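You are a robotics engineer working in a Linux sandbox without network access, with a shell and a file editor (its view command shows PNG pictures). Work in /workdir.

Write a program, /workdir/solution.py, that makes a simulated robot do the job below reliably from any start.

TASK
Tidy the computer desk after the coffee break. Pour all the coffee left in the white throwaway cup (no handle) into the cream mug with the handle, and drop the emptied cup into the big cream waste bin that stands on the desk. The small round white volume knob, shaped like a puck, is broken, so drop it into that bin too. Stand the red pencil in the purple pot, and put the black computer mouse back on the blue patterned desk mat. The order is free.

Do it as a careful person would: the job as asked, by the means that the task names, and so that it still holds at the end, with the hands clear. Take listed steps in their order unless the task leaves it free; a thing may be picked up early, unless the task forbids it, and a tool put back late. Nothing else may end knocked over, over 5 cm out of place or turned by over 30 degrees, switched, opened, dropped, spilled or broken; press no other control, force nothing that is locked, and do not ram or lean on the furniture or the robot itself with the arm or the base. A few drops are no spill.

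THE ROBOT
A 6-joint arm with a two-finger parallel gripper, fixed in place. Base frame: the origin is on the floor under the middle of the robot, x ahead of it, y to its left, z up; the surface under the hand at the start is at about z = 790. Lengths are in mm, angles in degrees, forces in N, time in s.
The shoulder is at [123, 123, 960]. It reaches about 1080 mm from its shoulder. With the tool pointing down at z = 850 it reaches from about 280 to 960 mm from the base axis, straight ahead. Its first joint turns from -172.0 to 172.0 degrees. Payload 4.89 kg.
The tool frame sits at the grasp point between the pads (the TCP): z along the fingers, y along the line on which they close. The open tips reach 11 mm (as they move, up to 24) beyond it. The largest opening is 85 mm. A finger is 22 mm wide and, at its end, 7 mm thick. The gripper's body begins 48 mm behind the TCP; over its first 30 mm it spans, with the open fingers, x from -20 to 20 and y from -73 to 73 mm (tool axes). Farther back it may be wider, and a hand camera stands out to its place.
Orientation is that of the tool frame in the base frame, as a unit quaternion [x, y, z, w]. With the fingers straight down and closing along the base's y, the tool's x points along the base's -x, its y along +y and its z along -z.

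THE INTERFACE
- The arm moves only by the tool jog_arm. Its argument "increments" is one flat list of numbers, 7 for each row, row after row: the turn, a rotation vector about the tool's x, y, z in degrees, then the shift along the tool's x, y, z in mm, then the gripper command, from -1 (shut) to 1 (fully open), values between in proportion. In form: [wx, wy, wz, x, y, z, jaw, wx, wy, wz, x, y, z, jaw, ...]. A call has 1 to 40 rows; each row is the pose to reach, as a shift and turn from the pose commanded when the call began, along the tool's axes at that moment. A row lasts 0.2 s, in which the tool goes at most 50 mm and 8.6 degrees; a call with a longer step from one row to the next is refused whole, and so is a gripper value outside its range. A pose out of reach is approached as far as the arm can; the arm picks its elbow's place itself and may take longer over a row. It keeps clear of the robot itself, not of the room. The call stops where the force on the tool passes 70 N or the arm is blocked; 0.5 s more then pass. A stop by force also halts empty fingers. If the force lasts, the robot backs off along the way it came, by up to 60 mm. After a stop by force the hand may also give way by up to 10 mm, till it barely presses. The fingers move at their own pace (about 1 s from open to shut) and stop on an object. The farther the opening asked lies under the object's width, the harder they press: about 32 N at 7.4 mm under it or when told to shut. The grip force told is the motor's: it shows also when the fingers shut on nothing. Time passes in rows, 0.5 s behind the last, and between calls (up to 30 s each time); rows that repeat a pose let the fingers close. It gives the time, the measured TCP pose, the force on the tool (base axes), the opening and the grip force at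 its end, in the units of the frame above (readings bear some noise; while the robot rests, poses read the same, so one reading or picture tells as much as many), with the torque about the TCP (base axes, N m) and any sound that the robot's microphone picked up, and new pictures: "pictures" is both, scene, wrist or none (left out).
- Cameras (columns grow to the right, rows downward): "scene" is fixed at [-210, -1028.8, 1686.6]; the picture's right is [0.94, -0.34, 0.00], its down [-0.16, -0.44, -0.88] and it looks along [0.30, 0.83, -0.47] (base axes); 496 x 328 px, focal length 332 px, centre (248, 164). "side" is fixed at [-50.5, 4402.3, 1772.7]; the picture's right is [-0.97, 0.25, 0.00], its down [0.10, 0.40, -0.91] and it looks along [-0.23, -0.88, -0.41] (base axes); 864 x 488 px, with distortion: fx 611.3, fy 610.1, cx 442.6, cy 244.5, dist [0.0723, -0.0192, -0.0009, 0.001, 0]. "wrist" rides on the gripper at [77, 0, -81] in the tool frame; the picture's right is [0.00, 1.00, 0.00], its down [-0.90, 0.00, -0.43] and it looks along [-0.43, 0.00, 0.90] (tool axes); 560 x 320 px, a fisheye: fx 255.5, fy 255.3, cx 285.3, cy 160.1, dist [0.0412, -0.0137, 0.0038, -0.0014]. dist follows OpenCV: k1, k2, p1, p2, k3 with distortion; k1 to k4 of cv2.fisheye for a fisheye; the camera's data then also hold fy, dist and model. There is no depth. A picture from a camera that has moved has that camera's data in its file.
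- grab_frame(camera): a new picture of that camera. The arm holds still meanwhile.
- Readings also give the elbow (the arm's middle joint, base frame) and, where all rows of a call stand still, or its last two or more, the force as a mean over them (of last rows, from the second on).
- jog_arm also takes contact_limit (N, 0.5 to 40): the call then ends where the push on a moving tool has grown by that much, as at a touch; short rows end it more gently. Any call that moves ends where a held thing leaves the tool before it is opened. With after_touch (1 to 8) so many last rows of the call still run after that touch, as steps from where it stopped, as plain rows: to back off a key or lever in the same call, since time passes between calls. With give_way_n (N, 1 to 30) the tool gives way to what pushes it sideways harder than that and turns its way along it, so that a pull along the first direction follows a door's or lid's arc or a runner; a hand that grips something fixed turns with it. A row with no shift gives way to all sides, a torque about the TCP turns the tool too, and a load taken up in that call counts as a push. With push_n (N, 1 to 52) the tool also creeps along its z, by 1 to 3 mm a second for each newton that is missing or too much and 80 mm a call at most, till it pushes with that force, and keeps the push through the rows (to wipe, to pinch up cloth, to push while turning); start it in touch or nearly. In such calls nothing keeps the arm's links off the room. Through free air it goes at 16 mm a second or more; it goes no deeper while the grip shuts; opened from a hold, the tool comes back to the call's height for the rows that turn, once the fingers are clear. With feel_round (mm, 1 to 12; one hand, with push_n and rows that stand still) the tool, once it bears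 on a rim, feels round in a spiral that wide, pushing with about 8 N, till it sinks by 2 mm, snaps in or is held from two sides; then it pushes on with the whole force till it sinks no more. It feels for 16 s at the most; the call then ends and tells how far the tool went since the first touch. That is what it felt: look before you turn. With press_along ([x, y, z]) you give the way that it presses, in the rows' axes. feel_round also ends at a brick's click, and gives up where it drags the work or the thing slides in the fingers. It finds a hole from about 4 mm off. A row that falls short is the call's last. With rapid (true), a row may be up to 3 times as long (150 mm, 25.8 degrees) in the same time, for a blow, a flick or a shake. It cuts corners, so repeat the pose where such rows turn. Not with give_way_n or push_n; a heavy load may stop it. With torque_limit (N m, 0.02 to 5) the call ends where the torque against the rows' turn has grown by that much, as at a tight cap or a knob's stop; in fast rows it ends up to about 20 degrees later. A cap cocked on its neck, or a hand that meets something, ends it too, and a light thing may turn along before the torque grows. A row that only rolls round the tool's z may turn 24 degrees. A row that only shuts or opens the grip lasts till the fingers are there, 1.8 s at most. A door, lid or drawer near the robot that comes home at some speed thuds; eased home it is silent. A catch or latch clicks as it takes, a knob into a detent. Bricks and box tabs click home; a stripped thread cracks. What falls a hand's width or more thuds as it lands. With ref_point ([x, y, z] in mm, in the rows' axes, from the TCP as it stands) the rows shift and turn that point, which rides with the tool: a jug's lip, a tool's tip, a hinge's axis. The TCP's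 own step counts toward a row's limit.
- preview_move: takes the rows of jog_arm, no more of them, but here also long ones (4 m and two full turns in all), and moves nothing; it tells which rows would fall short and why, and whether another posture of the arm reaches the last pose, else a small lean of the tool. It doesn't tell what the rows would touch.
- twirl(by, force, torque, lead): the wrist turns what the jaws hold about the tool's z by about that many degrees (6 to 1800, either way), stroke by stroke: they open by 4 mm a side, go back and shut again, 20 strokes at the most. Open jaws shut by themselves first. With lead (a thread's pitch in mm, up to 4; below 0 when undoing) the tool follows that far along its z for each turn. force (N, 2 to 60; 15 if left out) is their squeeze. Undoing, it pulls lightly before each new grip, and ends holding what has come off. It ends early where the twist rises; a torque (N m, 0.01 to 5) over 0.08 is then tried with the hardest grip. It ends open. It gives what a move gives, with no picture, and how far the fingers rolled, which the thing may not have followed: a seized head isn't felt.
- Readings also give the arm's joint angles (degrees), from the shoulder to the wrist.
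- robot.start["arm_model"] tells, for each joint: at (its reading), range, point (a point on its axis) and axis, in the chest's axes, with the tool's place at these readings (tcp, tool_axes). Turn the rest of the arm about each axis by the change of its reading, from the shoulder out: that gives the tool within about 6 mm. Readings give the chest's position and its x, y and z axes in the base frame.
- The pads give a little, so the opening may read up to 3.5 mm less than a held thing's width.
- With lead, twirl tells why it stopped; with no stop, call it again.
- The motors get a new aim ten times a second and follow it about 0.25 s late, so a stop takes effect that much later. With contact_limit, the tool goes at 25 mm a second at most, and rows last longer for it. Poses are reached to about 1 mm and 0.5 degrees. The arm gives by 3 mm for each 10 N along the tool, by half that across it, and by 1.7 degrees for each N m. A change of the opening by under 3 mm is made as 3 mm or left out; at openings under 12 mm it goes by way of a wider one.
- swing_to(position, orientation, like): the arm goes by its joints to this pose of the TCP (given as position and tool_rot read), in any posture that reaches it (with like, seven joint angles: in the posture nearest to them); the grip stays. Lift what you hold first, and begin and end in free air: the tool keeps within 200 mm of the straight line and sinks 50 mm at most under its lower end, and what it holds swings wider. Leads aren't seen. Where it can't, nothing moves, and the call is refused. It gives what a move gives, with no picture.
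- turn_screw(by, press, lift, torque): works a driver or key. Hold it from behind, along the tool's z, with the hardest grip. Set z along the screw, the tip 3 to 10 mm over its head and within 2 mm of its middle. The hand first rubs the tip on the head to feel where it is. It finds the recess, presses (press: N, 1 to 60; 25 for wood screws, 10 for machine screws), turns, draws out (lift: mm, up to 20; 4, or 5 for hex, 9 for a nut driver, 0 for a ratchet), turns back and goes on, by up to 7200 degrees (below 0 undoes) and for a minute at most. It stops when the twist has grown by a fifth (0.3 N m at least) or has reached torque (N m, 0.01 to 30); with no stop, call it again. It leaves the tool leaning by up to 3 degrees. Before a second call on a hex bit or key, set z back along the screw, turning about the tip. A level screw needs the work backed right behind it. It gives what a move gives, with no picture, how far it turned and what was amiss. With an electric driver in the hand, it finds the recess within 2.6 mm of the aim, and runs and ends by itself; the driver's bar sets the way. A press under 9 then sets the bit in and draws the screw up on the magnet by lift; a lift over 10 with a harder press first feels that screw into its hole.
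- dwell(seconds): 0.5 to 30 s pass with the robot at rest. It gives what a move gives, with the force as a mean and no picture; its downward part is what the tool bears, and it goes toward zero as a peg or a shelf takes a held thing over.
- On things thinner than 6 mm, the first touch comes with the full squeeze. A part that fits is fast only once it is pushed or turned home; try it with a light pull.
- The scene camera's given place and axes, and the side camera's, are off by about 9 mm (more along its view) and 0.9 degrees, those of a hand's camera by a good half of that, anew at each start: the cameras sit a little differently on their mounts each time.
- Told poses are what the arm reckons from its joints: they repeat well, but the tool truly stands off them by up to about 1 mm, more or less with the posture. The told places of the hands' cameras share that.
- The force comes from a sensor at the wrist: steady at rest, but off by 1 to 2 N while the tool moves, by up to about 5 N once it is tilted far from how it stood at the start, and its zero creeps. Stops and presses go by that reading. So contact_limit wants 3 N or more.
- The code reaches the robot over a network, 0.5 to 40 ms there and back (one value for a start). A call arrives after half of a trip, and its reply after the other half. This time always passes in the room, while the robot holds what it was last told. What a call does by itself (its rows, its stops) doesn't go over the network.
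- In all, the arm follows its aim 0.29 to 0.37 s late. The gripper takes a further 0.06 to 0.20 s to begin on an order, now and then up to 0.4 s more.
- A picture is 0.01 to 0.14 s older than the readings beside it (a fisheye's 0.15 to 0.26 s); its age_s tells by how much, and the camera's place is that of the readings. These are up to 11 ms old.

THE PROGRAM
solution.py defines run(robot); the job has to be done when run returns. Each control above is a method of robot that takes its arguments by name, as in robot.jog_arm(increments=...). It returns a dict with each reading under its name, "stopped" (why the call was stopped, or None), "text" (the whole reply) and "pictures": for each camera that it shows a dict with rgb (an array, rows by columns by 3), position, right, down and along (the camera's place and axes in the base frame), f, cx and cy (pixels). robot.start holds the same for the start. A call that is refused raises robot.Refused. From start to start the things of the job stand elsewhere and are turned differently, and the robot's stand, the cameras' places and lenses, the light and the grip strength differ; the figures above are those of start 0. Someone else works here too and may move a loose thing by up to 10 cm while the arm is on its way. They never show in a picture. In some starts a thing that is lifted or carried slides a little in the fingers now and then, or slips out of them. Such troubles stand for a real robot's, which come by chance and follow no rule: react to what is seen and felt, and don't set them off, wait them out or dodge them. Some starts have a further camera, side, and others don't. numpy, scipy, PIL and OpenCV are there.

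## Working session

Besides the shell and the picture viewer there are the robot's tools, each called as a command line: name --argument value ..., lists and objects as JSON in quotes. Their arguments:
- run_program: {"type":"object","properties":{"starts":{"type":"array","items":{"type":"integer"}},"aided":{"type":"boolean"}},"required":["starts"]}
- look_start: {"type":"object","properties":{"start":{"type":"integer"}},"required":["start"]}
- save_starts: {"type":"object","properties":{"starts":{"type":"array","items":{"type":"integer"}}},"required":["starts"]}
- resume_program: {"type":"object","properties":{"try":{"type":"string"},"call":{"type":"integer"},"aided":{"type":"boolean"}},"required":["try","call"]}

Start 0 reads:
time_s: 0.0
position: [436.2, -43.3, 1307.9]
tool_rot: [0.001, 1.0, 0.0, -0.001]
wrist_force: [0.0, 0.0, 0.0]
torque: [0.0, 0.0, 0.0]
width: 85.3
grip_force: 0.1
joint angles: [-27.2, -13.0, 0.0, 76.3, 63.3, 90.0, -27.1]
elbow: [-21.9, 49.9, 1373.9]
chest position: [-0.0, -0.0, 960.2]
chest axes: [[1.0, -0.0004, 0.0], [0.0004, 1.0, 0.0], [0.0, 0.0, 1.0]]
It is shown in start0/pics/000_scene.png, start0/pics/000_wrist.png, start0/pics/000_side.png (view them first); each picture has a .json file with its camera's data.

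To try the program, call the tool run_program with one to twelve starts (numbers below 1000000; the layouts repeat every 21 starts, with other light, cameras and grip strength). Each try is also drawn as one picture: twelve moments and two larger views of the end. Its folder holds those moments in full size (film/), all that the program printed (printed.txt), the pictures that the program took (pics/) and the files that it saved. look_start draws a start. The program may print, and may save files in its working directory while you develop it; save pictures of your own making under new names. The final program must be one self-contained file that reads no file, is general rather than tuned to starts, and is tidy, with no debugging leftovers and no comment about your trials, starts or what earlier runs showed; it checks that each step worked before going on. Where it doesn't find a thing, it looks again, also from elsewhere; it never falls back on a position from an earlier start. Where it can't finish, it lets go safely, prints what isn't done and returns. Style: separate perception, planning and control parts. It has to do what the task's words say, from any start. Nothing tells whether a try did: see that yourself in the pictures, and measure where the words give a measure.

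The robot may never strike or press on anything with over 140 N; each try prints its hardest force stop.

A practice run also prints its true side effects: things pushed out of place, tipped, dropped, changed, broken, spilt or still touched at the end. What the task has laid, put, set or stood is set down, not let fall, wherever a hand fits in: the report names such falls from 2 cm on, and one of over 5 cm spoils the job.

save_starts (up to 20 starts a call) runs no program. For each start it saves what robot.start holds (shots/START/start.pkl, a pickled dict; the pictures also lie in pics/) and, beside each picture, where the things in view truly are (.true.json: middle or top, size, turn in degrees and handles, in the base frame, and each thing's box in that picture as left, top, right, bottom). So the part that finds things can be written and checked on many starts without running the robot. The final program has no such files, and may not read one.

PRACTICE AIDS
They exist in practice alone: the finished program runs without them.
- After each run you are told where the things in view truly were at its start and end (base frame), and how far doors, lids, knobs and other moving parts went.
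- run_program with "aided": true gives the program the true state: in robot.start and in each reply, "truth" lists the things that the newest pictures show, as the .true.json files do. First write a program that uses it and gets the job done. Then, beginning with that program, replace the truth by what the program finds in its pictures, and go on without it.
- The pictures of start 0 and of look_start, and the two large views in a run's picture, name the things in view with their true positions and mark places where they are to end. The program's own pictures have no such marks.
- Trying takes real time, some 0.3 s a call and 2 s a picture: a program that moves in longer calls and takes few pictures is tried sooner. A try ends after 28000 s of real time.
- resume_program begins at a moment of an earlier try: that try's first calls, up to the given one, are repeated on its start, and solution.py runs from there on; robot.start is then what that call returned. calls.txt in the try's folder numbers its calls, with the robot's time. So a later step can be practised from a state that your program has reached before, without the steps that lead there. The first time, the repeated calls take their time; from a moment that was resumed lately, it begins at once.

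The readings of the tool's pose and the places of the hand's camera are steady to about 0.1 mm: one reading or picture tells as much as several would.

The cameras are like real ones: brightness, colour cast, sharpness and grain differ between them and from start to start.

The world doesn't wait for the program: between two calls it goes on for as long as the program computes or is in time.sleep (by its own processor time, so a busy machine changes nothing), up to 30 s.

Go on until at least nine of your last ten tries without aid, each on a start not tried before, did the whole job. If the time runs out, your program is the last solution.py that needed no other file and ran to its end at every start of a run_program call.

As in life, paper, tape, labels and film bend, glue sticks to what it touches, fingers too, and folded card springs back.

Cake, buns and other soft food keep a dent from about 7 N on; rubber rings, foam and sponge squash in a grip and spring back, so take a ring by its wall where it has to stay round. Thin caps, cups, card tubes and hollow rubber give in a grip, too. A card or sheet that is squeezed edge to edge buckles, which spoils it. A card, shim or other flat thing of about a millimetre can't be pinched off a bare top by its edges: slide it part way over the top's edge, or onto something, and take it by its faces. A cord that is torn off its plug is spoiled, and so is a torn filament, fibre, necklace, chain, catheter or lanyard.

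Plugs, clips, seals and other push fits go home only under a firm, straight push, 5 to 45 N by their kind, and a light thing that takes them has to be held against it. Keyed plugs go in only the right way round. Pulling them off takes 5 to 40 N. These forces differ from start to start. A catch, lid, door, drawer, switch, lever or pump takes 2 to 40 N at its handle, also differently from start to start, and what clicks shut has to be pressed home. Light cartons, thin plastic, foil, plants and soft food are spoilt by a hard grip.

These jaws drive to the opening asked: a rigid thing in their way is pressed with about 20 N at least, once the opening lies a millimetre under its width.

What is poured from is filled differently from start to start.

```bash
cd /workdir; ls -laR . | head -50; nproc; free -g; python3 -V; pip list 2>/dev/null
```

```text
.:
total 16
drwxr-xr-x  4 agent agent 4096 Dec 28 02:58 .
drwxr-xr-x 22 root  root  4096 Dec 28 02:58 ..
drwxr-xr-x  2 agent agent 4096 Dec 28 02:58 pics
drwxr-xr-x  3 agent agent 4096 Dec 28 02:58 start0

./pics:
total 8
drwxr-xr-x 2 agent agent 4096 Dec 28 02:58 .
drwxr-xr-x 4 agent agent 4096 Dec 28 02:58 ..

./start0:
total 12
drwxr-xr-x 3 agent agent 4096 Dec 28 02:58 .
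drwxr-xr-x 4 agent agent 4096 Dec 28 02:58 ..
drwxr-xr-x 2 agent agent 4096 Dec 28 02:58 pics

./start0/pics:
total 1340
drwxr-xr-x 2 agent agent   4096 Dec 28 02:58 .
drwxr-xr-x 3 agent agent   4096 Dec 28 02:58 ..
-rw-r--r-- 1 agent agent    199 Jan  1  1970 000_scene.json
-rw-r--r-- 1 agent agent 317442 Jan  1  1970 000_scene.png
-rw-r--r-- 1 agent agent    274 Jan  1  1970 000_side.json
-rw-r--r-- 1 agent agent 742397 Jan  1  1970 000_side.png
-rw-r--r-- 1 agent agent    270 Jan  1  1970 000_wrist.json
-rw-r--r-- 1 agent agent 282897 Jan  1  1970 000_wrist.png
2
               total        used        free      shared  buff/cache   available
Mem:               3           0           3           0           0           3
Swap:              0           0           0
Python 3.13.15
```

View /workdir/start0/pics/000_scene.png

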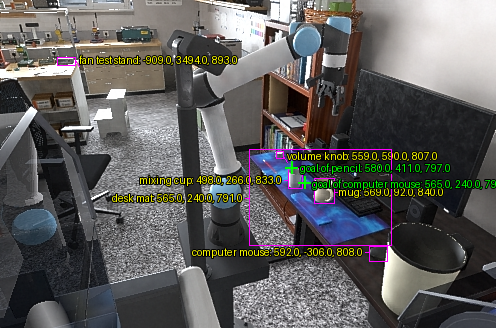

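View /workdir/start0/pics/000_wrist.png

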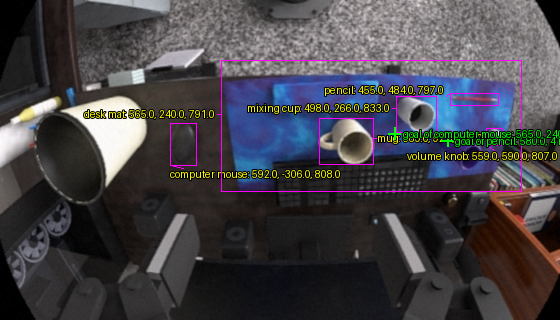

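View /workdir/start0/pics/000_side.png

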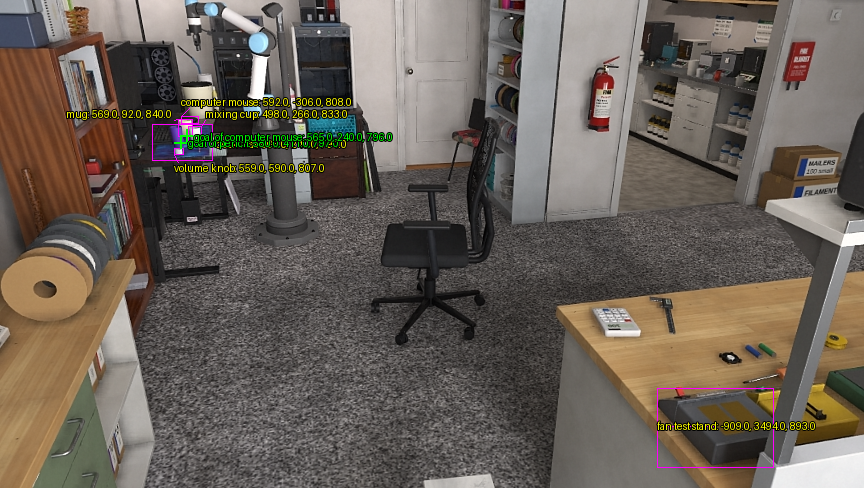

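save_starts --starts '[0,1,2,3,4,5,6,7,8,9,10,11,12,13,14,15,16,17,18,19]'

```text
shots/0: start.pkl, pics/000_scene.true.json, pics/000_wrist.true.json, pics/000_side.true.json
shots/1: start.pkl, pics/000_scene.true.json, pics/000_wrist.true.json, pics/000_side.true.json
shots/2: start.pkl, pics/000_scene.true.json, pics/000_wrist.true.json, pics/000_side.true.json
shots/3: start.pkl, pics/000_scene.true.json, pics/000_wrist.true.json, pics/000_side.true.json
shots/4: start.pkl, pics/000_scene.true.json, pics/000_wrist.true.json, pics/000_side.true.json
shots/5: start.pkl, pics/000_scene.true.json, pics/000_wrist.true.json, pics/000_side.true.json
shots/6: start.pkl, pics/000_scene.true.json, pics/000_wrist.true.json, pics/000_side.true.json
shots/7: start.pkl, pics/000_scene.true.json, pics/000_wrist.true.json, pics/000_side.true.json
shots/8: start.pkl, pics/000_scene.true.json, pics/000_wrist.true.json, pics/000_side.true.json
shots/9: start.pkl, pics/000_scene.true.json, pics/000_wrist.true.json, pics/000_side.true.json
shots/10: start.pkl, pics/000_scene.true.json, pics/000_wrist.true.json, pics/000_side.true.json
shots/11: start.pkl, pics/000_scene.true.json, pics/000_wrist.true.json, pics/000_side.true.json
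shots/12: start.pkl, pics/000_scene.true.json, pics/000_wrist.true.json, pics/000_side.true.json
shots/13: start.pkl, pics/000_scene.true.json, pics/000_wrist.true.json, pics/000_side.true.json
shots/14: start.pkl, pics/000_scene.true.json, pics/000_wrist.true.json, pics/000_side.true.json
shots/15: start.pkl, pics/000_scene.true.json, pics/000_wrist.true.json, pics/000_side.true.json
shots/16: start.pkl, pics/000_scene.true.json, pics/000_wrist.true.json, pics/000_side.true.json
shots/17: start.pkl, pics/000_scene.true.json, pics/000_wrist.true.json, pics/000_side.true.json
shots/18: start.pkl, pics/000_scene.true.json, pics/000_wrist.true.json, pics/000_side.true.json
shots/19: start.pkl, pics/000_scene.true.json, pics/000_wrist.true.json, pics/000_side.true.json
```

```bash
cd /workdir; cat start0/pics/*.json; python3 -c "
import numpy, scipy, cv2, PIL; print(numpy.__version__, scipy.__version__, cv2.__version__, PIL.__version__)
import pkgutil; print([m.name for m in pkgutil.iter_modules() if not m.name.startswith('_')][:400])"; which gcc g++ cc
```

```text
{"position": [-210.0, -1028.8, 1686.6], "right": [0.9387, -0.3449, 0.0], "down": [-0.1629, -0.4435, -0.8814], "along": [0.3039, 0.8273, -0.4725], "f": 331.6, "cx": 248.0, "cy": 164.0, "age_s": 0.031}{"position": [-50.5, 4402.3, 1772.7], "right": [-0.9686, 0.2487, 0.0], "down": [0.1016, 0.3956, -0.9128], "along": [-0.227, -0.8841, -0.4085], "f": 611.3, "cx": 442.6, "cy": 244.5, "fy": 610.1, "dist": [0.0723, -0.0192, -0.0009, 0.001, 0], "model": "radial", "age_s": 0.051}{"position": [359.3, -42.4, 1389.2], "right": [0.002, 1.0, -0.001], "down": [0.9032, -0.0013, 0.4292], "along": [0.4292, -0.0018, -0.9032], "f": 255.5, "cx": 285.3, "cy": 160.1, "fy": 255.3, "dist": [0.0412, -0.0137, 0.0038, -0.0014], "model": "fisheye",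 "age_s": 0.189}2.3.5 1.16.1 4.12.0 12.3.0
['cv2', 'robot_link', 'abc', 'antigravity', 'argparse', 'ast', 'asyncio', 'base64', 'bdb', 'bisect', 'bz2', 'cProfile', 'calendar', 'cmd', 'code', 'codecs', 'codeop', 'collections', 'colorsys', 'compileall', 'concurrent', 'configparser', 'contextlib', 'contextvars', 'copy', 'copyreg', 'csv', 'ctypes', 'curses', 'dataclasses', 'datetime', 'dbm', 'decimal', 'difflib', 'dis', 'doctest', 'email', 'encodings', 'ensurepip', 'enum', 'filecmp', 'fileinput', 'fnmatch', 'fractions', 'ftplib', 'functools', 'genericpath', 'getopt', 'getpass', 'gettext', 'glob', 'graphlib', 'gzip', 'hashlib', 'heapq', 'hmac', 'html', 'http', 'idlelib', 'imaplib', 'importlib', 'inspect', 'io', 'ipaddress', 'json', 'keyword', 'linecache', 'locale', 'logging', 'lzma', 'mailbox', 'mimetypes', 'modulefinder', 'multiprocessing', 'netrc', 'ntpath', 'nturl2path', 'numbers', 'opcode', 'operator', 'optparse', 'os', 'pathlib', 'pdb', 'pickle', 'pickletools', 'pkgutil', 'platform', 'plistlib', 'poplib', 'posixpath', 'pprint', 'profile', 'pstats', 'pty', 'py_compile', 'pyclbr', 'pydoc', 'pydoc_data', 'queue', 'quopri', 'random', 're', 'reprlib', 'rlcompleter', 'runpy', 'sched', 'secrets', 'selectors', 'shelve', 'shlex', 'shutil', 'signal', 'site', 'smtplib', 'socket', 'socketserver', 'sqlite3', 'sre_compile', 'sre_constants', 'sre_parse', 'ssl', 'stat', 'statistics', 'string', 'stringprep', 'struct', 'subprocess', 'symtable', 'sysconfig', 'tabnanny', 'tarfile', 'tempfile', 'test', 'textwrap', 'this', 'threading', 'timeit', 'tkinter', 'token', 'tokenize', 'tomllib', 'trace', 'traceback', 'tracemalloc', 'tty', 'turtle', 'turtledemo', 'types', 'typing', 'unittest', 'urllib', 'uuid', 'venv', 'warnings', 'wave', 'weakref', 'webbrowser', 'wsgiref', 'xml', 'xmlrpc', 'zipapp', 'zipfile',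 'zipimport', 'zoneinfo', 'array', 'binascii', 'cmath', 'fcntl', 'grp', 'math', 'mmap', 'pyexpat', 'readline', 'resource', 'select', 'syslog', 'termios', 'unicodedata', 'xxlimited', 'xxlimited_35', 'xxsubtype', 'zlib', 'OpenGL', 'PIL', 'absl', 'etils', 'fsspec', 'glfw', 'importlib_resources', 'mujoco', 'numpy', 'scipy', 'typing_extensions', 'zipp']which: no gcc in (/usr/local/sbin:/usr/local/bin:/usr/sbin:/usr/bin:/sbin:/bin)
which: no g++ in (/usr/local/sbin:/usr/local/bin:/usr/sbin:/usr/bin:/sbin:/bin)
which: no cc in (/usr/local/sbin:/usr/local/bin:/usr/sbin:/usr/bin:/sbin:/bin)
```

```bash
cd /workdir; ls shots/0 shots/0/pics; for f in shots/0/pics/*.true.json; do echo $f; cat $f; echo; done; python3 -c "
import pickle
s=pickle.load(open('shots/0/start.pkl','rb'))
for k,v in s.items():
    if k=='pictures':
        for c,p in v.items(): print(c,{a:(b if a!='rgb' else b.shape) for a,b in p.items()})
    else: print(k,repr(v))
"
```

```text
shots/0:
pics
start.pkl

shots/0/pics:
000_scene.json
000_scene.png
000_scene.true.json
000_side.json
000_side.png
000_side.true.json
000_wrist.json
000_wrist.png
000_wrist.true.json
shots/0/pics/000_scene.true.json
{"time_s": 0.0, "things": [{"name": "mixing cup", "centre": [498.0, 266.0, 833.0], "size": [70.0, 70.0, 80.0], "yaw": -177.0, "tilt": 0, "foot_top_z": [793.0, 873.0], "box": [288, 168, 302, 188]}, {"name": "mug", "centre": [569.0, 92.0, 840.0], "size": [116.0, 78.0, 95.0], "yaw": -87.0, "tilt": 0, "foot_top_z": [793.0, 888.0], "handles": [[572.0, 38.0, 848.0]], "box": [314, 178, 334, 203]}, {"name": "volume knob", "centre": [559.0, 590.0, 807.0], "size": [42.0, 42.0, 28.0], "yaw": -177.0, "tilt": 0, "foot_top_z": [793.0, 821.0], "box": [276, 151, 283, 158]}, {"name": "pencil", "centre": [455.0, 484.0, 797.0], "size": [172.0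, 8.0, 8.0], "yaw": -87.0, "tilt": 0, "foot_top_z": [793.0, 801.0]}, {"name": "printed pot", "top": [580.0, 411.0, 797.0], "size": [38.0, 38.0], "yaw": -177.0}, {"name": "fan test stand", "centre": [-909.0, 3494.0, 893.0], "size": [170.0, 192.0, 66.0], "yaw": 0.0, "tilt": 0, "foot_top_z": [860.0, 926.0], "box": [57, 57, 75, 65]}, {"name": "computer mouse", "centre": [592.0, -306.0, 808.0], "size": [66.0, 116.0, 37.0], "yaw": 70.0, "tilt": 0, "foot_top_z": [790.0, 827.0], "box": [369, 246, 387, 261]}, {"name": "desk mat", "centre": [565.0, 240.0, 791.0], "size": [300.0, 840.0, 3.0], "yaw": -177.0, "tilt": 0, "foot_top_z": [790.0, 793.0], "box": [249, 149, 391, 245]}]}
shots/0/pics/000_side.true.json
{"time_s": 0.0, "things": [{"name": "mixing cup", "centre": [498.0, 266.0, 833.0], "size": [70.0, 70.0, 80.0], "yaw": -177.0, "tilt": 0, "foot_top_z": [793.0, 873.0], "box": [188, 126, 201, 142]}, {"name": "mug", "centre": [569.0, 92.0, 840.0], "size": [116.0, 78.0, 95.0], "yaw": -87.0, "tilt": 0, "foot_top_z": [793.0, 888.0], "handles": [[572.0, 38.0, 848.0]], "box": [178, 119, 192, 136]}, {"name": "volume knob", "centre": [559.0, 590.0, 807.0], "size": [42.0, 42.0, 28.0], "yaw": -177.0, "tilt": 0, "foot_top_z": [793.0, 821.0], "box": [174, 148, 183, 154]}, {"name": "pencil", "centre": [455.0, 484.0, 797.0], "size": [172.0, 8.0, 8.0], "yaw": -87.0, "tilt": 0, "foot_top_z": [793.0, 801.0]}, {"name": "printed pot", "top": [580.0, 411.0, 797.0], "size": [38.0, 38.0], "yaw": -177.0}, {"name": "fan test stand", "centre": [-909.0, 3494.0, 893.0], "size": [170.0, 192.0, 66.0], "yaw": 0.0, "tilt": 0, "foot_top_z": [860.0, 926.0], "box": [657, 388, 773, 467]}, {"name": "computer mouse", "centre": [592.0, -306.0, 808.0], "size": [66.0, 116.0, 37.0], "yaw": 70.0, "tilt": 0, "foot_top_z":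 [790.0, 827.0], "box": [181, 116, 198, 123]}, {"name": "desk mat", "centre": [565.0, 240.0, 791.0], "size": [300.0, 840.0, 3.0], "yaw": -177.0, "tilt": 0, "foot_top_z": [790.0, 793.0], "box": [152, 124, 212, 160]}]}
shots/0/pics/000_wrist.true.json
{"time_s": 0.0, "things": [{"name": "mixing cup", "centre": [498.0, 266.0, 833.0], "size": [70.0, 70.0, 80.0], "yaw": -177.0, "tilt": 0, "foot_top_z": [793.0, 873.0], "box": [396, 96, 436, 132]}, {"name": "mug", "centre": [569.0, 92.0, 840.0], "size": [116.0, 78.0, 95.0], "yaw": -87.0, "tilt": 0, "foot_top_z": [793.0, 888.0], "handles": [[572.0, 38.0, 848.0]], "box": [319, 118, 373, 164]}, {"name": "volume knob", "centre": [559.0, 590.0, 807.0], "size": [42.0, 42.0, 28.0], "yaw": -177.0, "tilt": 0, "foot_top_z": [793.0, 821.0], "box": [486, 128, 502, 145]}, {"name": "pencil", "centre": [455.0, 484.0, 797.0], "size": [172.0, 8.0, 8.0], "yaw": -87.0, "tilt": 0, "foot_top_z": [793.0, 801.0], "box": [450, 93, 498, 105]}, {"name": "printed pot", "top": [580.0, 411.0, 797.0], "size": [38.0, 38.0], "yaw": -177.0}, {"name": "fan test stand", "centre": [-909.0, 3494.0, 893.0], "size": [170.0, 192.0, 66.0], "yaw": 0.0, "tilt": 0, "foot_top_z": [860.0, 926.0]}, {"name": "computer mouse", "centre": [592.0, -306.0, 808.0], "size": [66.0, 116.0, 37.0], "yaw": 70.0, "tilt": 0, "foot_top_z": [790.0, 827.0], "box": [170, 123, 196, 165]}, {"name": "desk mat", "centre": [565.0, 240.0, 791.0], "size": [300.0, 840.0, 3.0], "yaw": -177.0, "tilt": 0, "foot_top_z": [790.0, 793.0], "box": [221, 60, 521, 191]}]}
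stopped None
text 'time_s: 0.0\nposition: [436.2, -43.3, 1307.9]\ntool_rot: [0.001, 1.0, 0.0, -0.001]\nwrist_force: [0.0, 0.0, 0.0]\ntorque: [0.0, 0.0, 0.0]\nwidth: 85.3\ngrip_force: 0.1\njoint angles: [-27.2, -13.0, 0.0, 76.3, 63.3, 90.0, -27.1]\nelbow: [-21.9, 49.9, 1373.9]\nchest position: [-0.0, -0.0, 960.2]\nchest axes: [[1.0, -0.0004, 0.0], [0.0004, 1.0, 0.0], [0.0, 0.0, 1.0]]'
time_s 0.0
position [436.2, -43.3, 1307.9]
tool_rot [0.001, 1.0, 0.0, -0.001]
wrist_force [0.0, 0.0, 0.0]
torque [0.0, 0.0, 0.0]
width 85.3
grip_force 0.1
joint angles [-27.2, -13.0, 0.0, 76.3, 63.3, 90.0, -27.1]
elbow [-21.9, 49.9, 1373.9]
chest position [-0.0, -0.0, 960.2]
chest axes [[1.0, -0.0004, 0.0], [0.0004, 1.0, 0.0], [0.0, 0.0, 1.0]]
scene {'position': array([ -210. , -1028.8,  1686.6]), 'right': array([ 0.9387, -0.3449,  0.    ]), 'down': array([-0.1629, -0.4435, -0.8814]), 'along': array([ 0.3039,  0.8273, -0.4725]), 'f': 331.6, 'cx': 248.0, 'cy': 164.0, 'age_s': 0.031, 'rgb': (328, 496, 3)}
wrist {'position': array([ 359.3,  -42.4, 1389.2]), 'right': array([ 0.002,  1.   , -0.001]), 'down': array([ 0.9032, -0.0013,  0.4292]), 'along': array([ 0.4292, -0.0018, -0.9032]), 'f': 255.5, 'cx': 285.3, 'cy': 160.1, 'fy': 255.3, 'dist': array([ 0.0412, -0.0137,  0.0038, -0.0014]), 'model': 'fisheye', 'age_s': 0.189, 'rgb': (320, 560, 3)}
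side {'position': array([ -50.5, 4402.3, 1772.7]), 'right': array([-0.9686,  0.2487,  0.    ]), 'down': array([ 0.1016,  0.3956, -0.9128]), 'along': array([-0.227 , -0.8841, -0.4085]), 'f': 611.3, 'cx': 442.6, 'cy': 244.5, 'fy': 610.1, 'dist': array([ 0.0723, -0.0192, -0.0009,  0.001 ,  0.    ]), 'model': 'radial', 'age_s': 0.051, 'rgb': (488, 864, 3)}
arm_model {'at': [-27.23, -13.02, 0.0, 76.33, 63.27, 90.05, -27.13], 'range': [[-170.0, 170.0], [-95.0, 112.0], [0.0, 0.0], [2.0, 164.0], [-66.0, 273.0], [-170.0, 170.0], [-175.0, 175.0]], 'point': [[60.0, 0.0, 0.0], [123.1, 122.7, 0.0], [123.1, 122.7, 0.0], [-22.0, 50.0, 414.1], [289.5, -110.2, 590.1], [347.6, 2.7, 590.1], [436.4, -43.1, 490.1]], 'axis': [[0.0, 0.0, 1.0], [0.4576, 0.8892, 0.0], [0.0, 0.0, 0.0], [0.4576, 0.8892, 0.0], [-0.4576, -0.8892, 0.0], [-0.8892, 0.4576, 0.0007], [-0.001, -0.0004, -1.0]], 'slides': [False, False, False, False, False, False, False], 'tcp': [436.3, -43.1, 348.0], 'tool_axes': [[-1.0, 0.0018, 0.001], [0.0018, 1.0, -0.0004], [-0.001, -0.0004, -1.0]]}
```

save_starts --starts '[20,21,22,23,24,25,26,27,28,29,30,31,32,33,34,35,36,37,38,39]'

```text
shots/20: start.pkl, pics/000_scene.true.json, pics/000_wrist.true.json, pics/000_side.true.json
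shots/21: start.pkl, pics/000_scene.true.json, pics/000_wrist.true.json, pics/000_side.true.json
shots/22: start.pkl, pics/000_scene.true.json, pics/000_wrist.true.json, pics/000_side.true.json
shots/23: start.pkl, pics/000_scene.true.json, pics/000_wrist.true.json, pics/000_side.true.json
shots/24: start.pkl, pics/000_scene.true.json, pics/000_wrist.true.json, pics/000_side.true.json
shots/25: start.pkl, pics/000_scene.true.json, pics/000_wrist.true.json, pics/000_side.true.json
shots/26: start.pkl, pics/000_scene.true.json, pics/000_wrist.true.json, pics/000_side.true.json
shots/27: start.pkl, pics/000_scene.true.json, pics/000_wrist.true.json, pics/000_side.true.json
shots/28: start.pkl, pics/000_scene.true.json, pics/000_wrist.true.json, pics/000_side.true.json
shots/29: start.pkl, pics/000_scene.true.json, pics/000_wrist.true.json, pics/000_side.true.json
shots/30: start.pkl, pics/000_scene.true.json, pics/000_wrist.true.json, pics/000_side.true.json
shots/31: start.pkl, pics/000_scene.true.json, pics/000_wrist.true.json, pics/000_side.true.json
shots/32: start.pkl, pics/000_scene.true.json, pics/000_wrist.true.json, pics/000_side.true.json
shots/33: start.pkl, pics/000_scene.true.json, pics/000_wrist.true.json, pics/000_side.true.json
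shots/34: start.pkl, pics/000_scene.true.json, pics/000_wrist.true.json, pics/000_side.true.json
shots/35: start.pkl, pics/000_scene.true.json, pics/000_wrist.true.json, pics/000_side.true.json
shots/36: start.pkl, pics/000_scene.true.json, pics/000_wrist.true.json, pics/000_side.true.json
shots/37: start.pkl, pics/000_scene.true.json, pics/000_wrist.true.json, pics/000_side.true.json
shots/38: start.pkl, pics/000_scene.true.json, pics/000_wrist.true.json, pics/000_side.true.json
shots/39: start.pkl, pics/000_scene.true.json, pics/000_wrist.true.json, pics/000_side.true.json
```

```bash
cd /workdir; mkdir -p dev view; cat > dev/tab.py <<'E'
import json,pickle,glob
import numpy as np
for s in range(40):
    st=pickle.load(open(f'shots/{s}/start.pkl','rb'))
    T={}
    for f in glob.glob(f'shots/{s}/pics/*.true.json'):
        for t in json.load(open(f))['things']: T[t['name']]=t
    out=f"{s:2d} tcp {np.round(st['position']).astype(int).tolist()} "
    for n in ['mixing cup','mug','volume knob','pencil','printed pot','computer mouse','desk mat']:
        t=T.get(n)
        if t is None: out+=f"| {n[:3]} None "; continue
        c=t.get('centre',t.get('top'))
        out+=f"|{n.split()[-1][:3]} {int(c[0])},{int(c[1])},{int(c[2])} {int(t['yaw'])} "
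    print(out, [k for k in T if k not in ['mixing cup','mug','volume knob','pencil','printed pot','computer mouse','desk mat','fan test stand']])
    print('      sizes', [T[n]['size'] for n in ['mixing cup','mug','volume knob','pencil','printed pot','computer mouse','desk mat'] if n in T]) if s<6 else None
E
python3 dev/tab.py
python3 - <<'E'
from PIL import Image
import pickle
for k in range(3):
    W=Image.new('RGB',(560*3,320*3))
    for i in range(9):
        s=k*9+i
        st=pickle.load(open(f'/workdir/shots/{s}/start.pkl','rb'))
        W.paste(Image.fromarray(st['pictures']['wrist']['rgb']),((i%3)*560,(i//3)*320))
    W.save(f'/workdir/view/w{k}.png')
E
```

```text
 0 tcp [436, -43, 1308] |cup 498,266,833 -177 |mug 569,92,840 -87 |kno 559,590,807 -177 |pen 455,484,797 -87 |pot 580,411,797 -177 |mou 592,-306,808 70 |mat 565,240,791 -177  []
      sizes [[70.0, 70.0, 80.0], [116.0, 78.0, 95.0], [42.0, 42.0, 28.0], [172.0, 8.0, 8.0], [38.0, 38.0], [66.0, 116.0, 37.0], [300.0, 840.0, 3.0]]
 1 tcp [434, 192, 1256] |cup 580,210,833 180 |mug 640,32,840 -90 |kno 660,530,807 180 |pen 550,430,797 -90 |pot 670,350,797 180 |mou 750,-310,808 -100 |mat 645,180,791 180  []
      sizes [[70.0, 70.0, 80.0], [116.0, 78.0, 95.0], [42.0, 42.0, 28.0], [172.0, 8.0, 8.0], [38.0, 38.0], [66.0, 116.0, 37.0], [300.0, 840.0, 3.0]]
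 2 tcp [387, -19, 1340] |cup 480,210,833 -180 |mug 540,32,840 -90 |kno 560,530,807 -180 |pen 450,430,797 -90 |pot 570,350,797 -180 |mou 650,-310,808 -100 |mat 545,180,791 -180  []
      sizes [[70.0, 70.0, 80.0], [116.0, 78.0, 95.0], [42.0, 42.0, 28.0], [172.0, 8.0, 8.0], [38.0, 38.0], [66.0, 116.0, 37.0], [300.0, 840.0, 3.0]]
 3 tcp [447, -73, 1285] |cup 520,216,833 -180 |mug 581,39,840 -90 |kno 598,537,807 -180 |pen 488,436,797 -90 |pot 609,357,797 -180 |mou 710,-320,808 77 |mat 585,187,791 -180  ['cream waste bin']
      sizes [[70.0, 70.0, 80.0], [116.0, 78.0, 95.0], [42.0, 42.0, 28.0], [172.0, 8.0, 8.0], [38.0, 38.0], [66.0, 116.0, 37.0], [300.0, 840.0, 3.0]]
 4 tcp [343, 182, 1337] |cup 530,210,833 180 |mug 590,32,840 -90 |kno 610,530,807 180 |pen 500,430,797 -90 |pot 620,350,797 180 |mou 686,-309,808 85 |mat 595,180,791 180  []
      sizes [[70.0, 70.0, 80.0], [116.0, 78.0, 95.0], [42.0, 42.0, 28.0], [172.0, 8.0, 8.0], [38.0, 38.0], [66.0, 116.0, 37.0], [300.0, 840.0, 3.0]]
 5 tcp [361, 307, 1253] |cup 580,210,833 180 |mug 640,32,840 -90 |kno 660,530,807 180 |pen 550,430,797 -90 |pot 670,350,797 180 |mou 671,-325,808 110 |mat 645,180,791 180  []
      sizes [[70.0, 70.0, 80.0], [116.0, 78.0, 95.0], [42.0, 42.0, 28.0], [172.0, 8.0, 8.0], [38.0, 38.0], [66.0, 116.0, 37.0], [300.0, 840.0, 3.0]]
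 6 tcp [388, 14, 1341] |cup 530,160,833 180 |mug 590,-18,840 -90 |kno 610,480,807 180 |pen 500,380,797 -90 |pot 620,300,797 180 |mou 690,-344,808 80 |mat 595,130,791 180  []
 7 tcp [230, 312, 1275] |cup 480,210,833 180 |mug 540,32,840 -90 |kno 560,530,807 180 |pen 450,430,797 -90 |pot 570,350,797 180 |mou 531,-311,808 162 |mat 545,180,791 180  ['cream waste bin']
 8 tcp [386, -42, 1339] |cup 530,260,833 -180 |mug 590,82,840 -90 |kno 610,580,807 -180 |pen 500,480,797 -90 |pot 620,400,797 -180 |mou 670,-248,808 -90 |mat 595,230,791 -180  []
 9 tcp [356, 156, 1299] |cup 580,210,833 180 |mug 640,32,840 -90 |kno 660,530,807 180 |pen 550,430,797 -90 |pot 670,350,797 180 |mou 576,-358,808 163 |mat 645,180,791 180  ['cream waste bin']
10 tcp [472, 50, 1237] |cup 480,210,833 180 |mug 540,32,840 -90 |kno 560,530,807 180 |pen 450,430,797 -90 |pot 570,350,797 180 |mou 528,-305,808 -88 |mat 545,180,791 180  ['cream waste bin', 'monitor', 'wrist rest']
11 tcp [302, -242, 1323] |cup 530,160,833 180 |mug 590,-18,840 -90 |kno 610,480,807 180 |pen 500,380,797 -90 |pot 620,300,797 180 |mou 700,-360,808 -100 |mat 595,130,791 180  []
12 tcp [268, 279, 1324] |cup 530,210,833 180 |mug 590,32,840 -90 |kno 610,530,807 180 |pen 500,430,797 -90 |pot 620,350,797 180 |mou 711,-287,808 -99 |mat 595,180,791 180  []
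13 tcp [349, 170, 1345] |cup 580,260,833 180 |mug 640,82,840 -90 |kno 660,580,807 180 |pen 550,480,797 -90 |pot 670,400,797 180 |mou 623,-234,808 -88 |mat 645,230,791 180  []
14 tcp [319, 221, 1302] |cup 530,210,833 180 |mug 590,32,840 -90 |kno 610,530,807 180 |pen 500,430,797 -90 |pot 620,350,797 180 |mou 732,-298,808 -83 |mat 595,180,791 180  []
15 tcp [474, -1, 1269] |cup 530,210,833 180 |mug 590,32,840 -90 |kno 610,530,807 180 |pen 500,430,797 -90 |pot 620,350,797 180 |mou 713,-314,808 91 |mat 595,180,791 180  []
16 tcp [386, 38, 1308] |cup 480,210,833 -180 |mug 540,32,840 -90 |kno 560,530,807 -180 |pen 450,430,797 -90 |pot 570,350,797 -180 |mou 650,-310,808 -100 |mat 545,180,791 -180  []
17 tcp [473, -44, 1284] |cup 530,210,833 180 |mug 590,32,840 -90 |kno 610,530,807 180 |pen 500,430,797 -90 |pot 620,350,797 180 |mou 700,-310,808 -100 |mat 595,180,791 180  []
18 tcp [442, 173, 1265] |cup 530,260,833 180 |mug 590,82,840 -90 |kno 610,580,807 180 |pen 500,480,797 -90 |pot 620,400,797 180 |mou 568,-295,808 -165 |mat 595,230,791 180  []
19 tcp [208, 327, 1299] |cup 580,260,833 180 |mug 640,82,840 -90 |kno 660,580,807 180 |pen 550,480,797 -90 |pot 670,400,797 180 |mou 568,-259,808 -84 |mat 645,230,791 180  ['cream waste bin']
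20 tcp [472, 48, 1240] |cup 480,210,833 180 |mug 540,32,840 -90 |kno 560,530,807 180 |pen 450,430,797 -90 |pot 570,350,797 180 |mou 442,-296,808 117 |mat 545,180,791 180  ['monitor', 'wrist rest']
21 tcp [386, -44, 1326] |cup 498,266,833 -177 |mug 569,92,840 -87 |kno 559,590,807 -177 |pen 455,484,797 -87 |pot 580,411,797 -177 |mou 592,-306,808 70 |mat 565,240,791 -176  []
22 tcp [339, 188, 1310] |cup 580,210,833 180 |mug 640,32,840 -90 |kno 660,530,807 180 |pen 550,430,797 -90 |pot 670,350,797 180 |mou 750,-310,808 -100 |mat 645,180,791 180  []
23 tcp [441, -241, 1248] |cup 480,210,833 180 |mug 540,32,840 -90 |kno 560,530,807 180 |pen 450,430,797 -90 |pot 570,350,797 180 |mou 650,-310,808 -100 |mat 545,180,791 180  ['cream waste bin']
24 tcp [301, 366, 1268] |cup 520,216,833 -180 |mug 581,39,840 -90 |kno 598,537,807 -180 |pen 488,436,797 -90 |pot 609,357,797 -180 |mou 710,-320,808 77 |mat 585,187,791 -180  []
25 tcp [327, -208, 1284] |cup 530,210,833 -180 |mug 590,32,840 -90 |kno 610,530,807 -180 |pen 500,430,797 -90 |pot 620,350,797 -180 |mou 686,-309,808 85 |mat 595,180,791 -180  []
26 tcp [291, 256, 1340] |cup 580,210,833 180 |mug 640,32,840 -90 |kno 660,530,807 180 |pen 550,430,797 -90 |pot 670,350,797 180 |mou 671,-325,808 110 |mat 645,180,791 180  ['cream waste bin']
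27 tcp [388, -3, 1319] |cup 530,160,833 -180 |mug 590,-18,840 -90 |kno 610,480,807 -180 |pen 500,380,797 -90 |pot 620,300,797 -180 |mou 690,-344,808 80 |mat 595,130,791 -180  []
28 tcp [475, -8, 1243] |cup 480,210,833 180 |mug 540,32,840 -90 |kno 560,530,807 180 |pen 450,430,797 -90 |pot 570,350,797 180 |mou 531,-311,808 162 |mat 545,180,791 180  ['cream waste bin', 'monitor', 'wrist rest']
29 tcp [381, 78, 1291] |cup 530,260,833 -180 |mug 590,82,840 -90 |kno 610,580,807 -180 |pen 500,480,797 -90 |pot 620,400,797 -180 |mou 670,-248,808 -90 |mat 595,230,791 -180  ['cream waste bin']
30 tcp [335, 196, 1275] |cup 580,210,833 180 |mug 640,32,840 -90 |kno 660,530,807 180 |pen 550,430,797 -90 |pot 670,350,797 180 |mou 576,-358,808 163 |mat 645,180,791 180  []
31 tcp [463, 107, 1255] |cup 480,210,833 180 |mug 540,32,840 -90 |kno 560,530,807 180 |pen 450,430,797 -90 |pot 570,350,797 180 |mou 528,-305,808 -88 |mat 545,180,791 180  ['monitor']
32 tcp [378, 90, 1333] |cup 530,160,833 180 |mug 590,-18,840 -90 |kno 610,480,807 180 |pen 500,380,797 -90 |pot 620,300,797 180 |mou 700,-360,808 -100 |mat 595,130,791 180  []
33 tcp [270, 389, 1259] |cup 530,210,833 180 |mug 590,32,840 -90 |kno 610,530,807 180 |pen 500,430,797 -90 |pot 620,350,797 180 |mou 711,-287,808 -99 |mat 595,180,791 180  []
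34 tcp [503, -15, 1239] |cup 580,260,833 -180 |mug 640,82,840 -90 |kno 660,580,807 -180 |pen 550,480,797 -90 |pot 670,400,797 -180 |mou 623,-234,808 -88 |mat 645,230,791 -180  ['wrist rest']
35 tcp [348, 321, 1252] |cup 530,210,833 180 |mug 590,32,840 -90 |kno 610,530,807 180 |pen 500,430,797 -90 |pot 620,350,797 180 |mou 732,-298,808 -83 |mat 595,180,791 180  ['cream waste bin']
36 tcp [375, 98, 1344] |cup 530,210,833 180 |mug 590,32,840 -90 |kno 610,530,807 180 |pen 500,430,797 -90 |pot 620,350,797 180 |mou 713,-314,808 91 |mat 595,180,791 180  []
37 tcp [420, -132, 1294] |cup 480,210,833 180 |mug 540,32,840 -90 |kno 560,530,807 180 |pen 450,430,797 -90 |pot 570,350,797 180 |mou 650,-310,808 -100 |mat 545,180,791 180  ['cream waste bin']
38 tcp [474, 21, 1279] |cup 530,210,833 180 |mug 590,32,840 -90 |kno 610,530,807 180 |pen 500,430,797 -90 |pot 620,350,797 180 |mou 700,-310,808 -100 |mat 595,180,791 180  []
39 tcp [450, -150, 1258] |cup 530,260,833 -180 |mug 590,82,840 -90 |kno 610,580,807 -180 |pen 500,480,797 -90 |pot 620,400,797 -180 |mou 568,-295,808 -165 |mat 595,230,791 -180  ['cream waste bin']
```

View /workdir/view/w0.png

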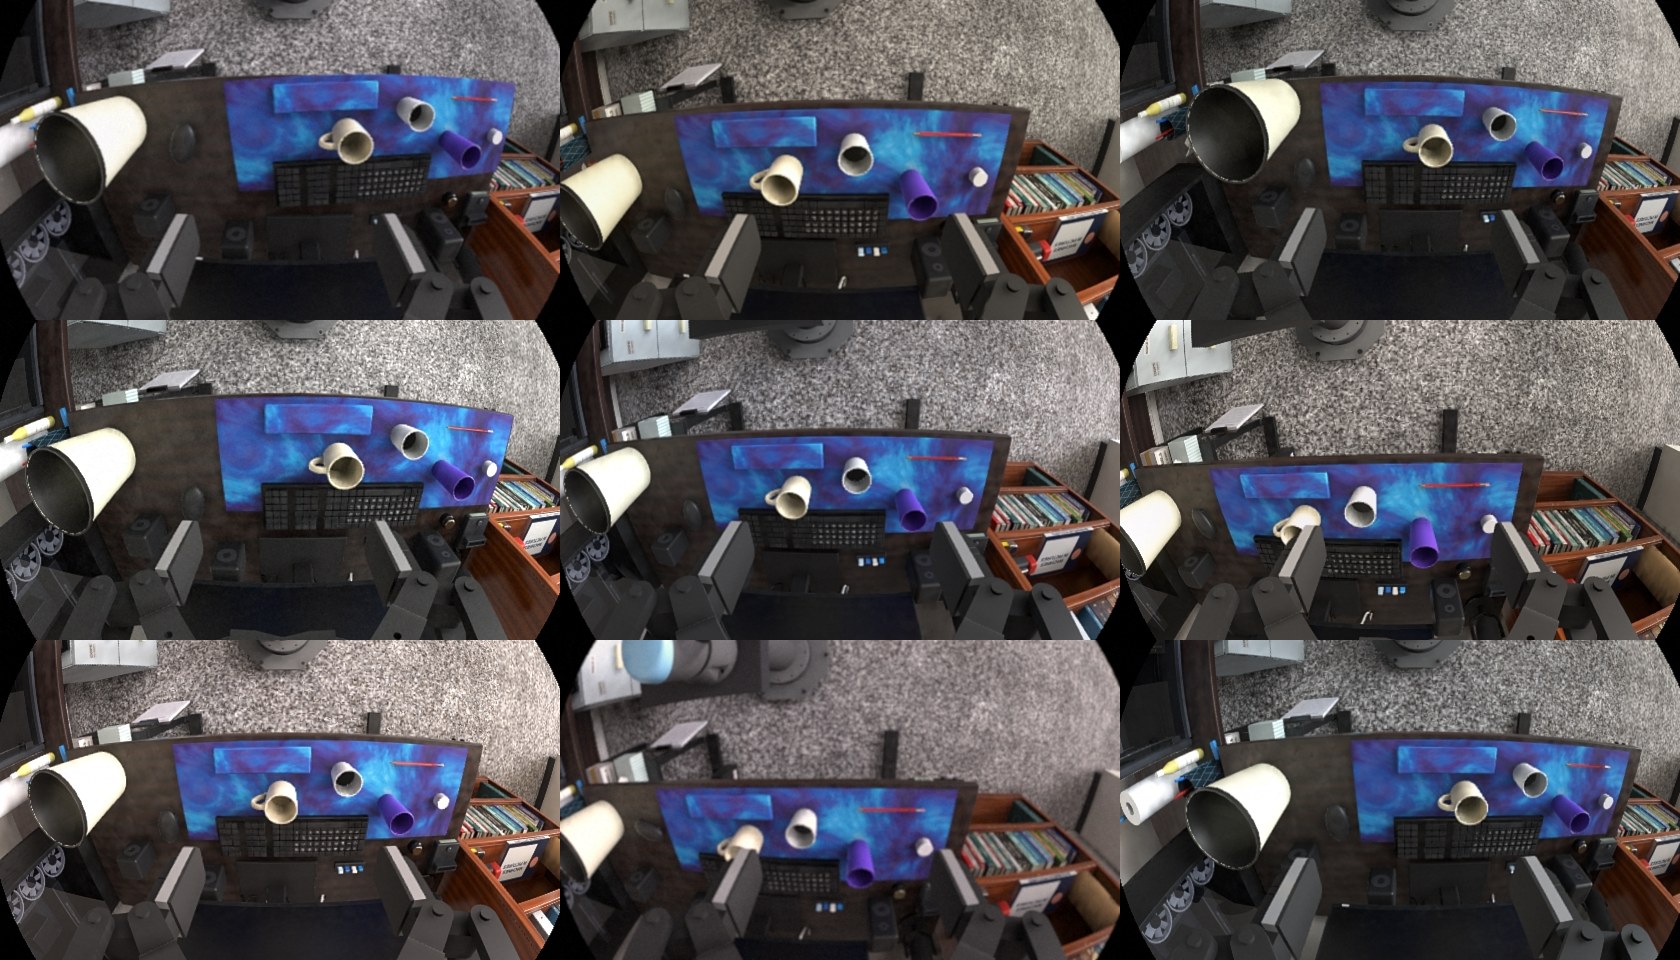

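```bash
cd /workdir; python3 - <<'E'
import json,glob
for s in range(40):
    T={}
    for f in glob.glob(f'shots/{s}/pics/*.true.json'):
        for t in json.load(open(f))['things']: T[t['name']]=t
    for n in ['cream waste bin','monitor','wrist rest']:
        if n in T and (n=='cream waste bin' or s==10): print(s,T[n])
E
python3 - <<'E'
from PIL import Image
import pickle
st=pickle.load(open(f'/workdir/shots/10/start.pkl','rb'))
a=Image.fromarray(st['pictures']['wrist']['rgb']).resize((1680,960),Image.BICUBIC); a.save('/workdir/view/a.png')
a=Image.fromarray(st['pictures']['scene']['rgb']).resize((1488,984),Image.BICUBIC); a.save('/workdir/view/b.png')
E
```

```text
3 {'name': 'cream waste bin', 'top': [567.0, -555.0, 793.0], 'size': [110.0, 110.0], 'yaw': -28.0}
7 {'name': 'cream waste bin', 'top': [514.0, -538.0, 793.0], 'size': [110.0, 110.0], 'yaw': 1.0}
9 {'name': 'cream waste bin', 'top': [638.0, -559.0, 793.0], 'size': [110.0, 110.0], 'yaw': -175.0}
10 {'name': 'cream waste bin', 'top': [552.0, -477.0, 793.0], 'size': [110.0, 110.0], 'yaw': -8.0}
10 {'name': 'monitor', 'centre': [874.0, 30.0, 1062.0], 'size': [710.0, 204.0, 545.0], 'yaw': -90.0, 'tilt': 0, 'foot_top_z': [790.0, 1335.0], 'box': [285, 107, 324, 249]}
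10 {'name': 'wrist rest', 'centre': [445.0, 0.0, 799.0], 'size': [70.0, 250.0, 12.0], 'yaw': 180.0, 'tilt': 0, 'foot_top_z': [793.0, 805.0], 'box': [230, 182, 248, 213]}
19 {'name': 'cream waste bin', 'top': [594.0, -473.0, 793.0], 'size': [110.0, 110.0], 'yaw': -49.0}
23 {'name': 'cream waste bin', 'centre': [451.0, -381.0, 908.0], 'size': [206.0, 196.0, 235.0], 'yaw': 89.0, 'tilt': 0, 'foot_top_z': [790.0, 1025.0], 'box': [167, 240, 217, 300]}
26 {'name': 'cream waste bin', 'top': [640.0, -530.0, 793.0], 'size': [110.0, 110.0], 'yaw': -58.0}
28 {'name': 'cream waste bin', 'top': [514.0, -538.0, 793.0], 'size': [110.0, 110.0], 'yaw': 1.0}
29 {'name': 'cream waste bin', 'top': [571.0, -460.0, 793.0], 'size': [110.0, 110.0], 'yaw': 88.0}
35 {'name': 'cream waste bin', 'top': [510.0, -459.0, 793.0], 'size': [110.0, 110.0], 'yaw': -179.0}
37 {'name': 'cream waste bin', 'top': [548.0, -518.0, 793.0], 'size': [110.0, 110.0], 'yaw': 86.0}
39 {'name': 'cream waste bin', 'top': [625.0, -521.0, 793.0], 'size': [110.0, 110.0], 'yaw': 179.0}
```

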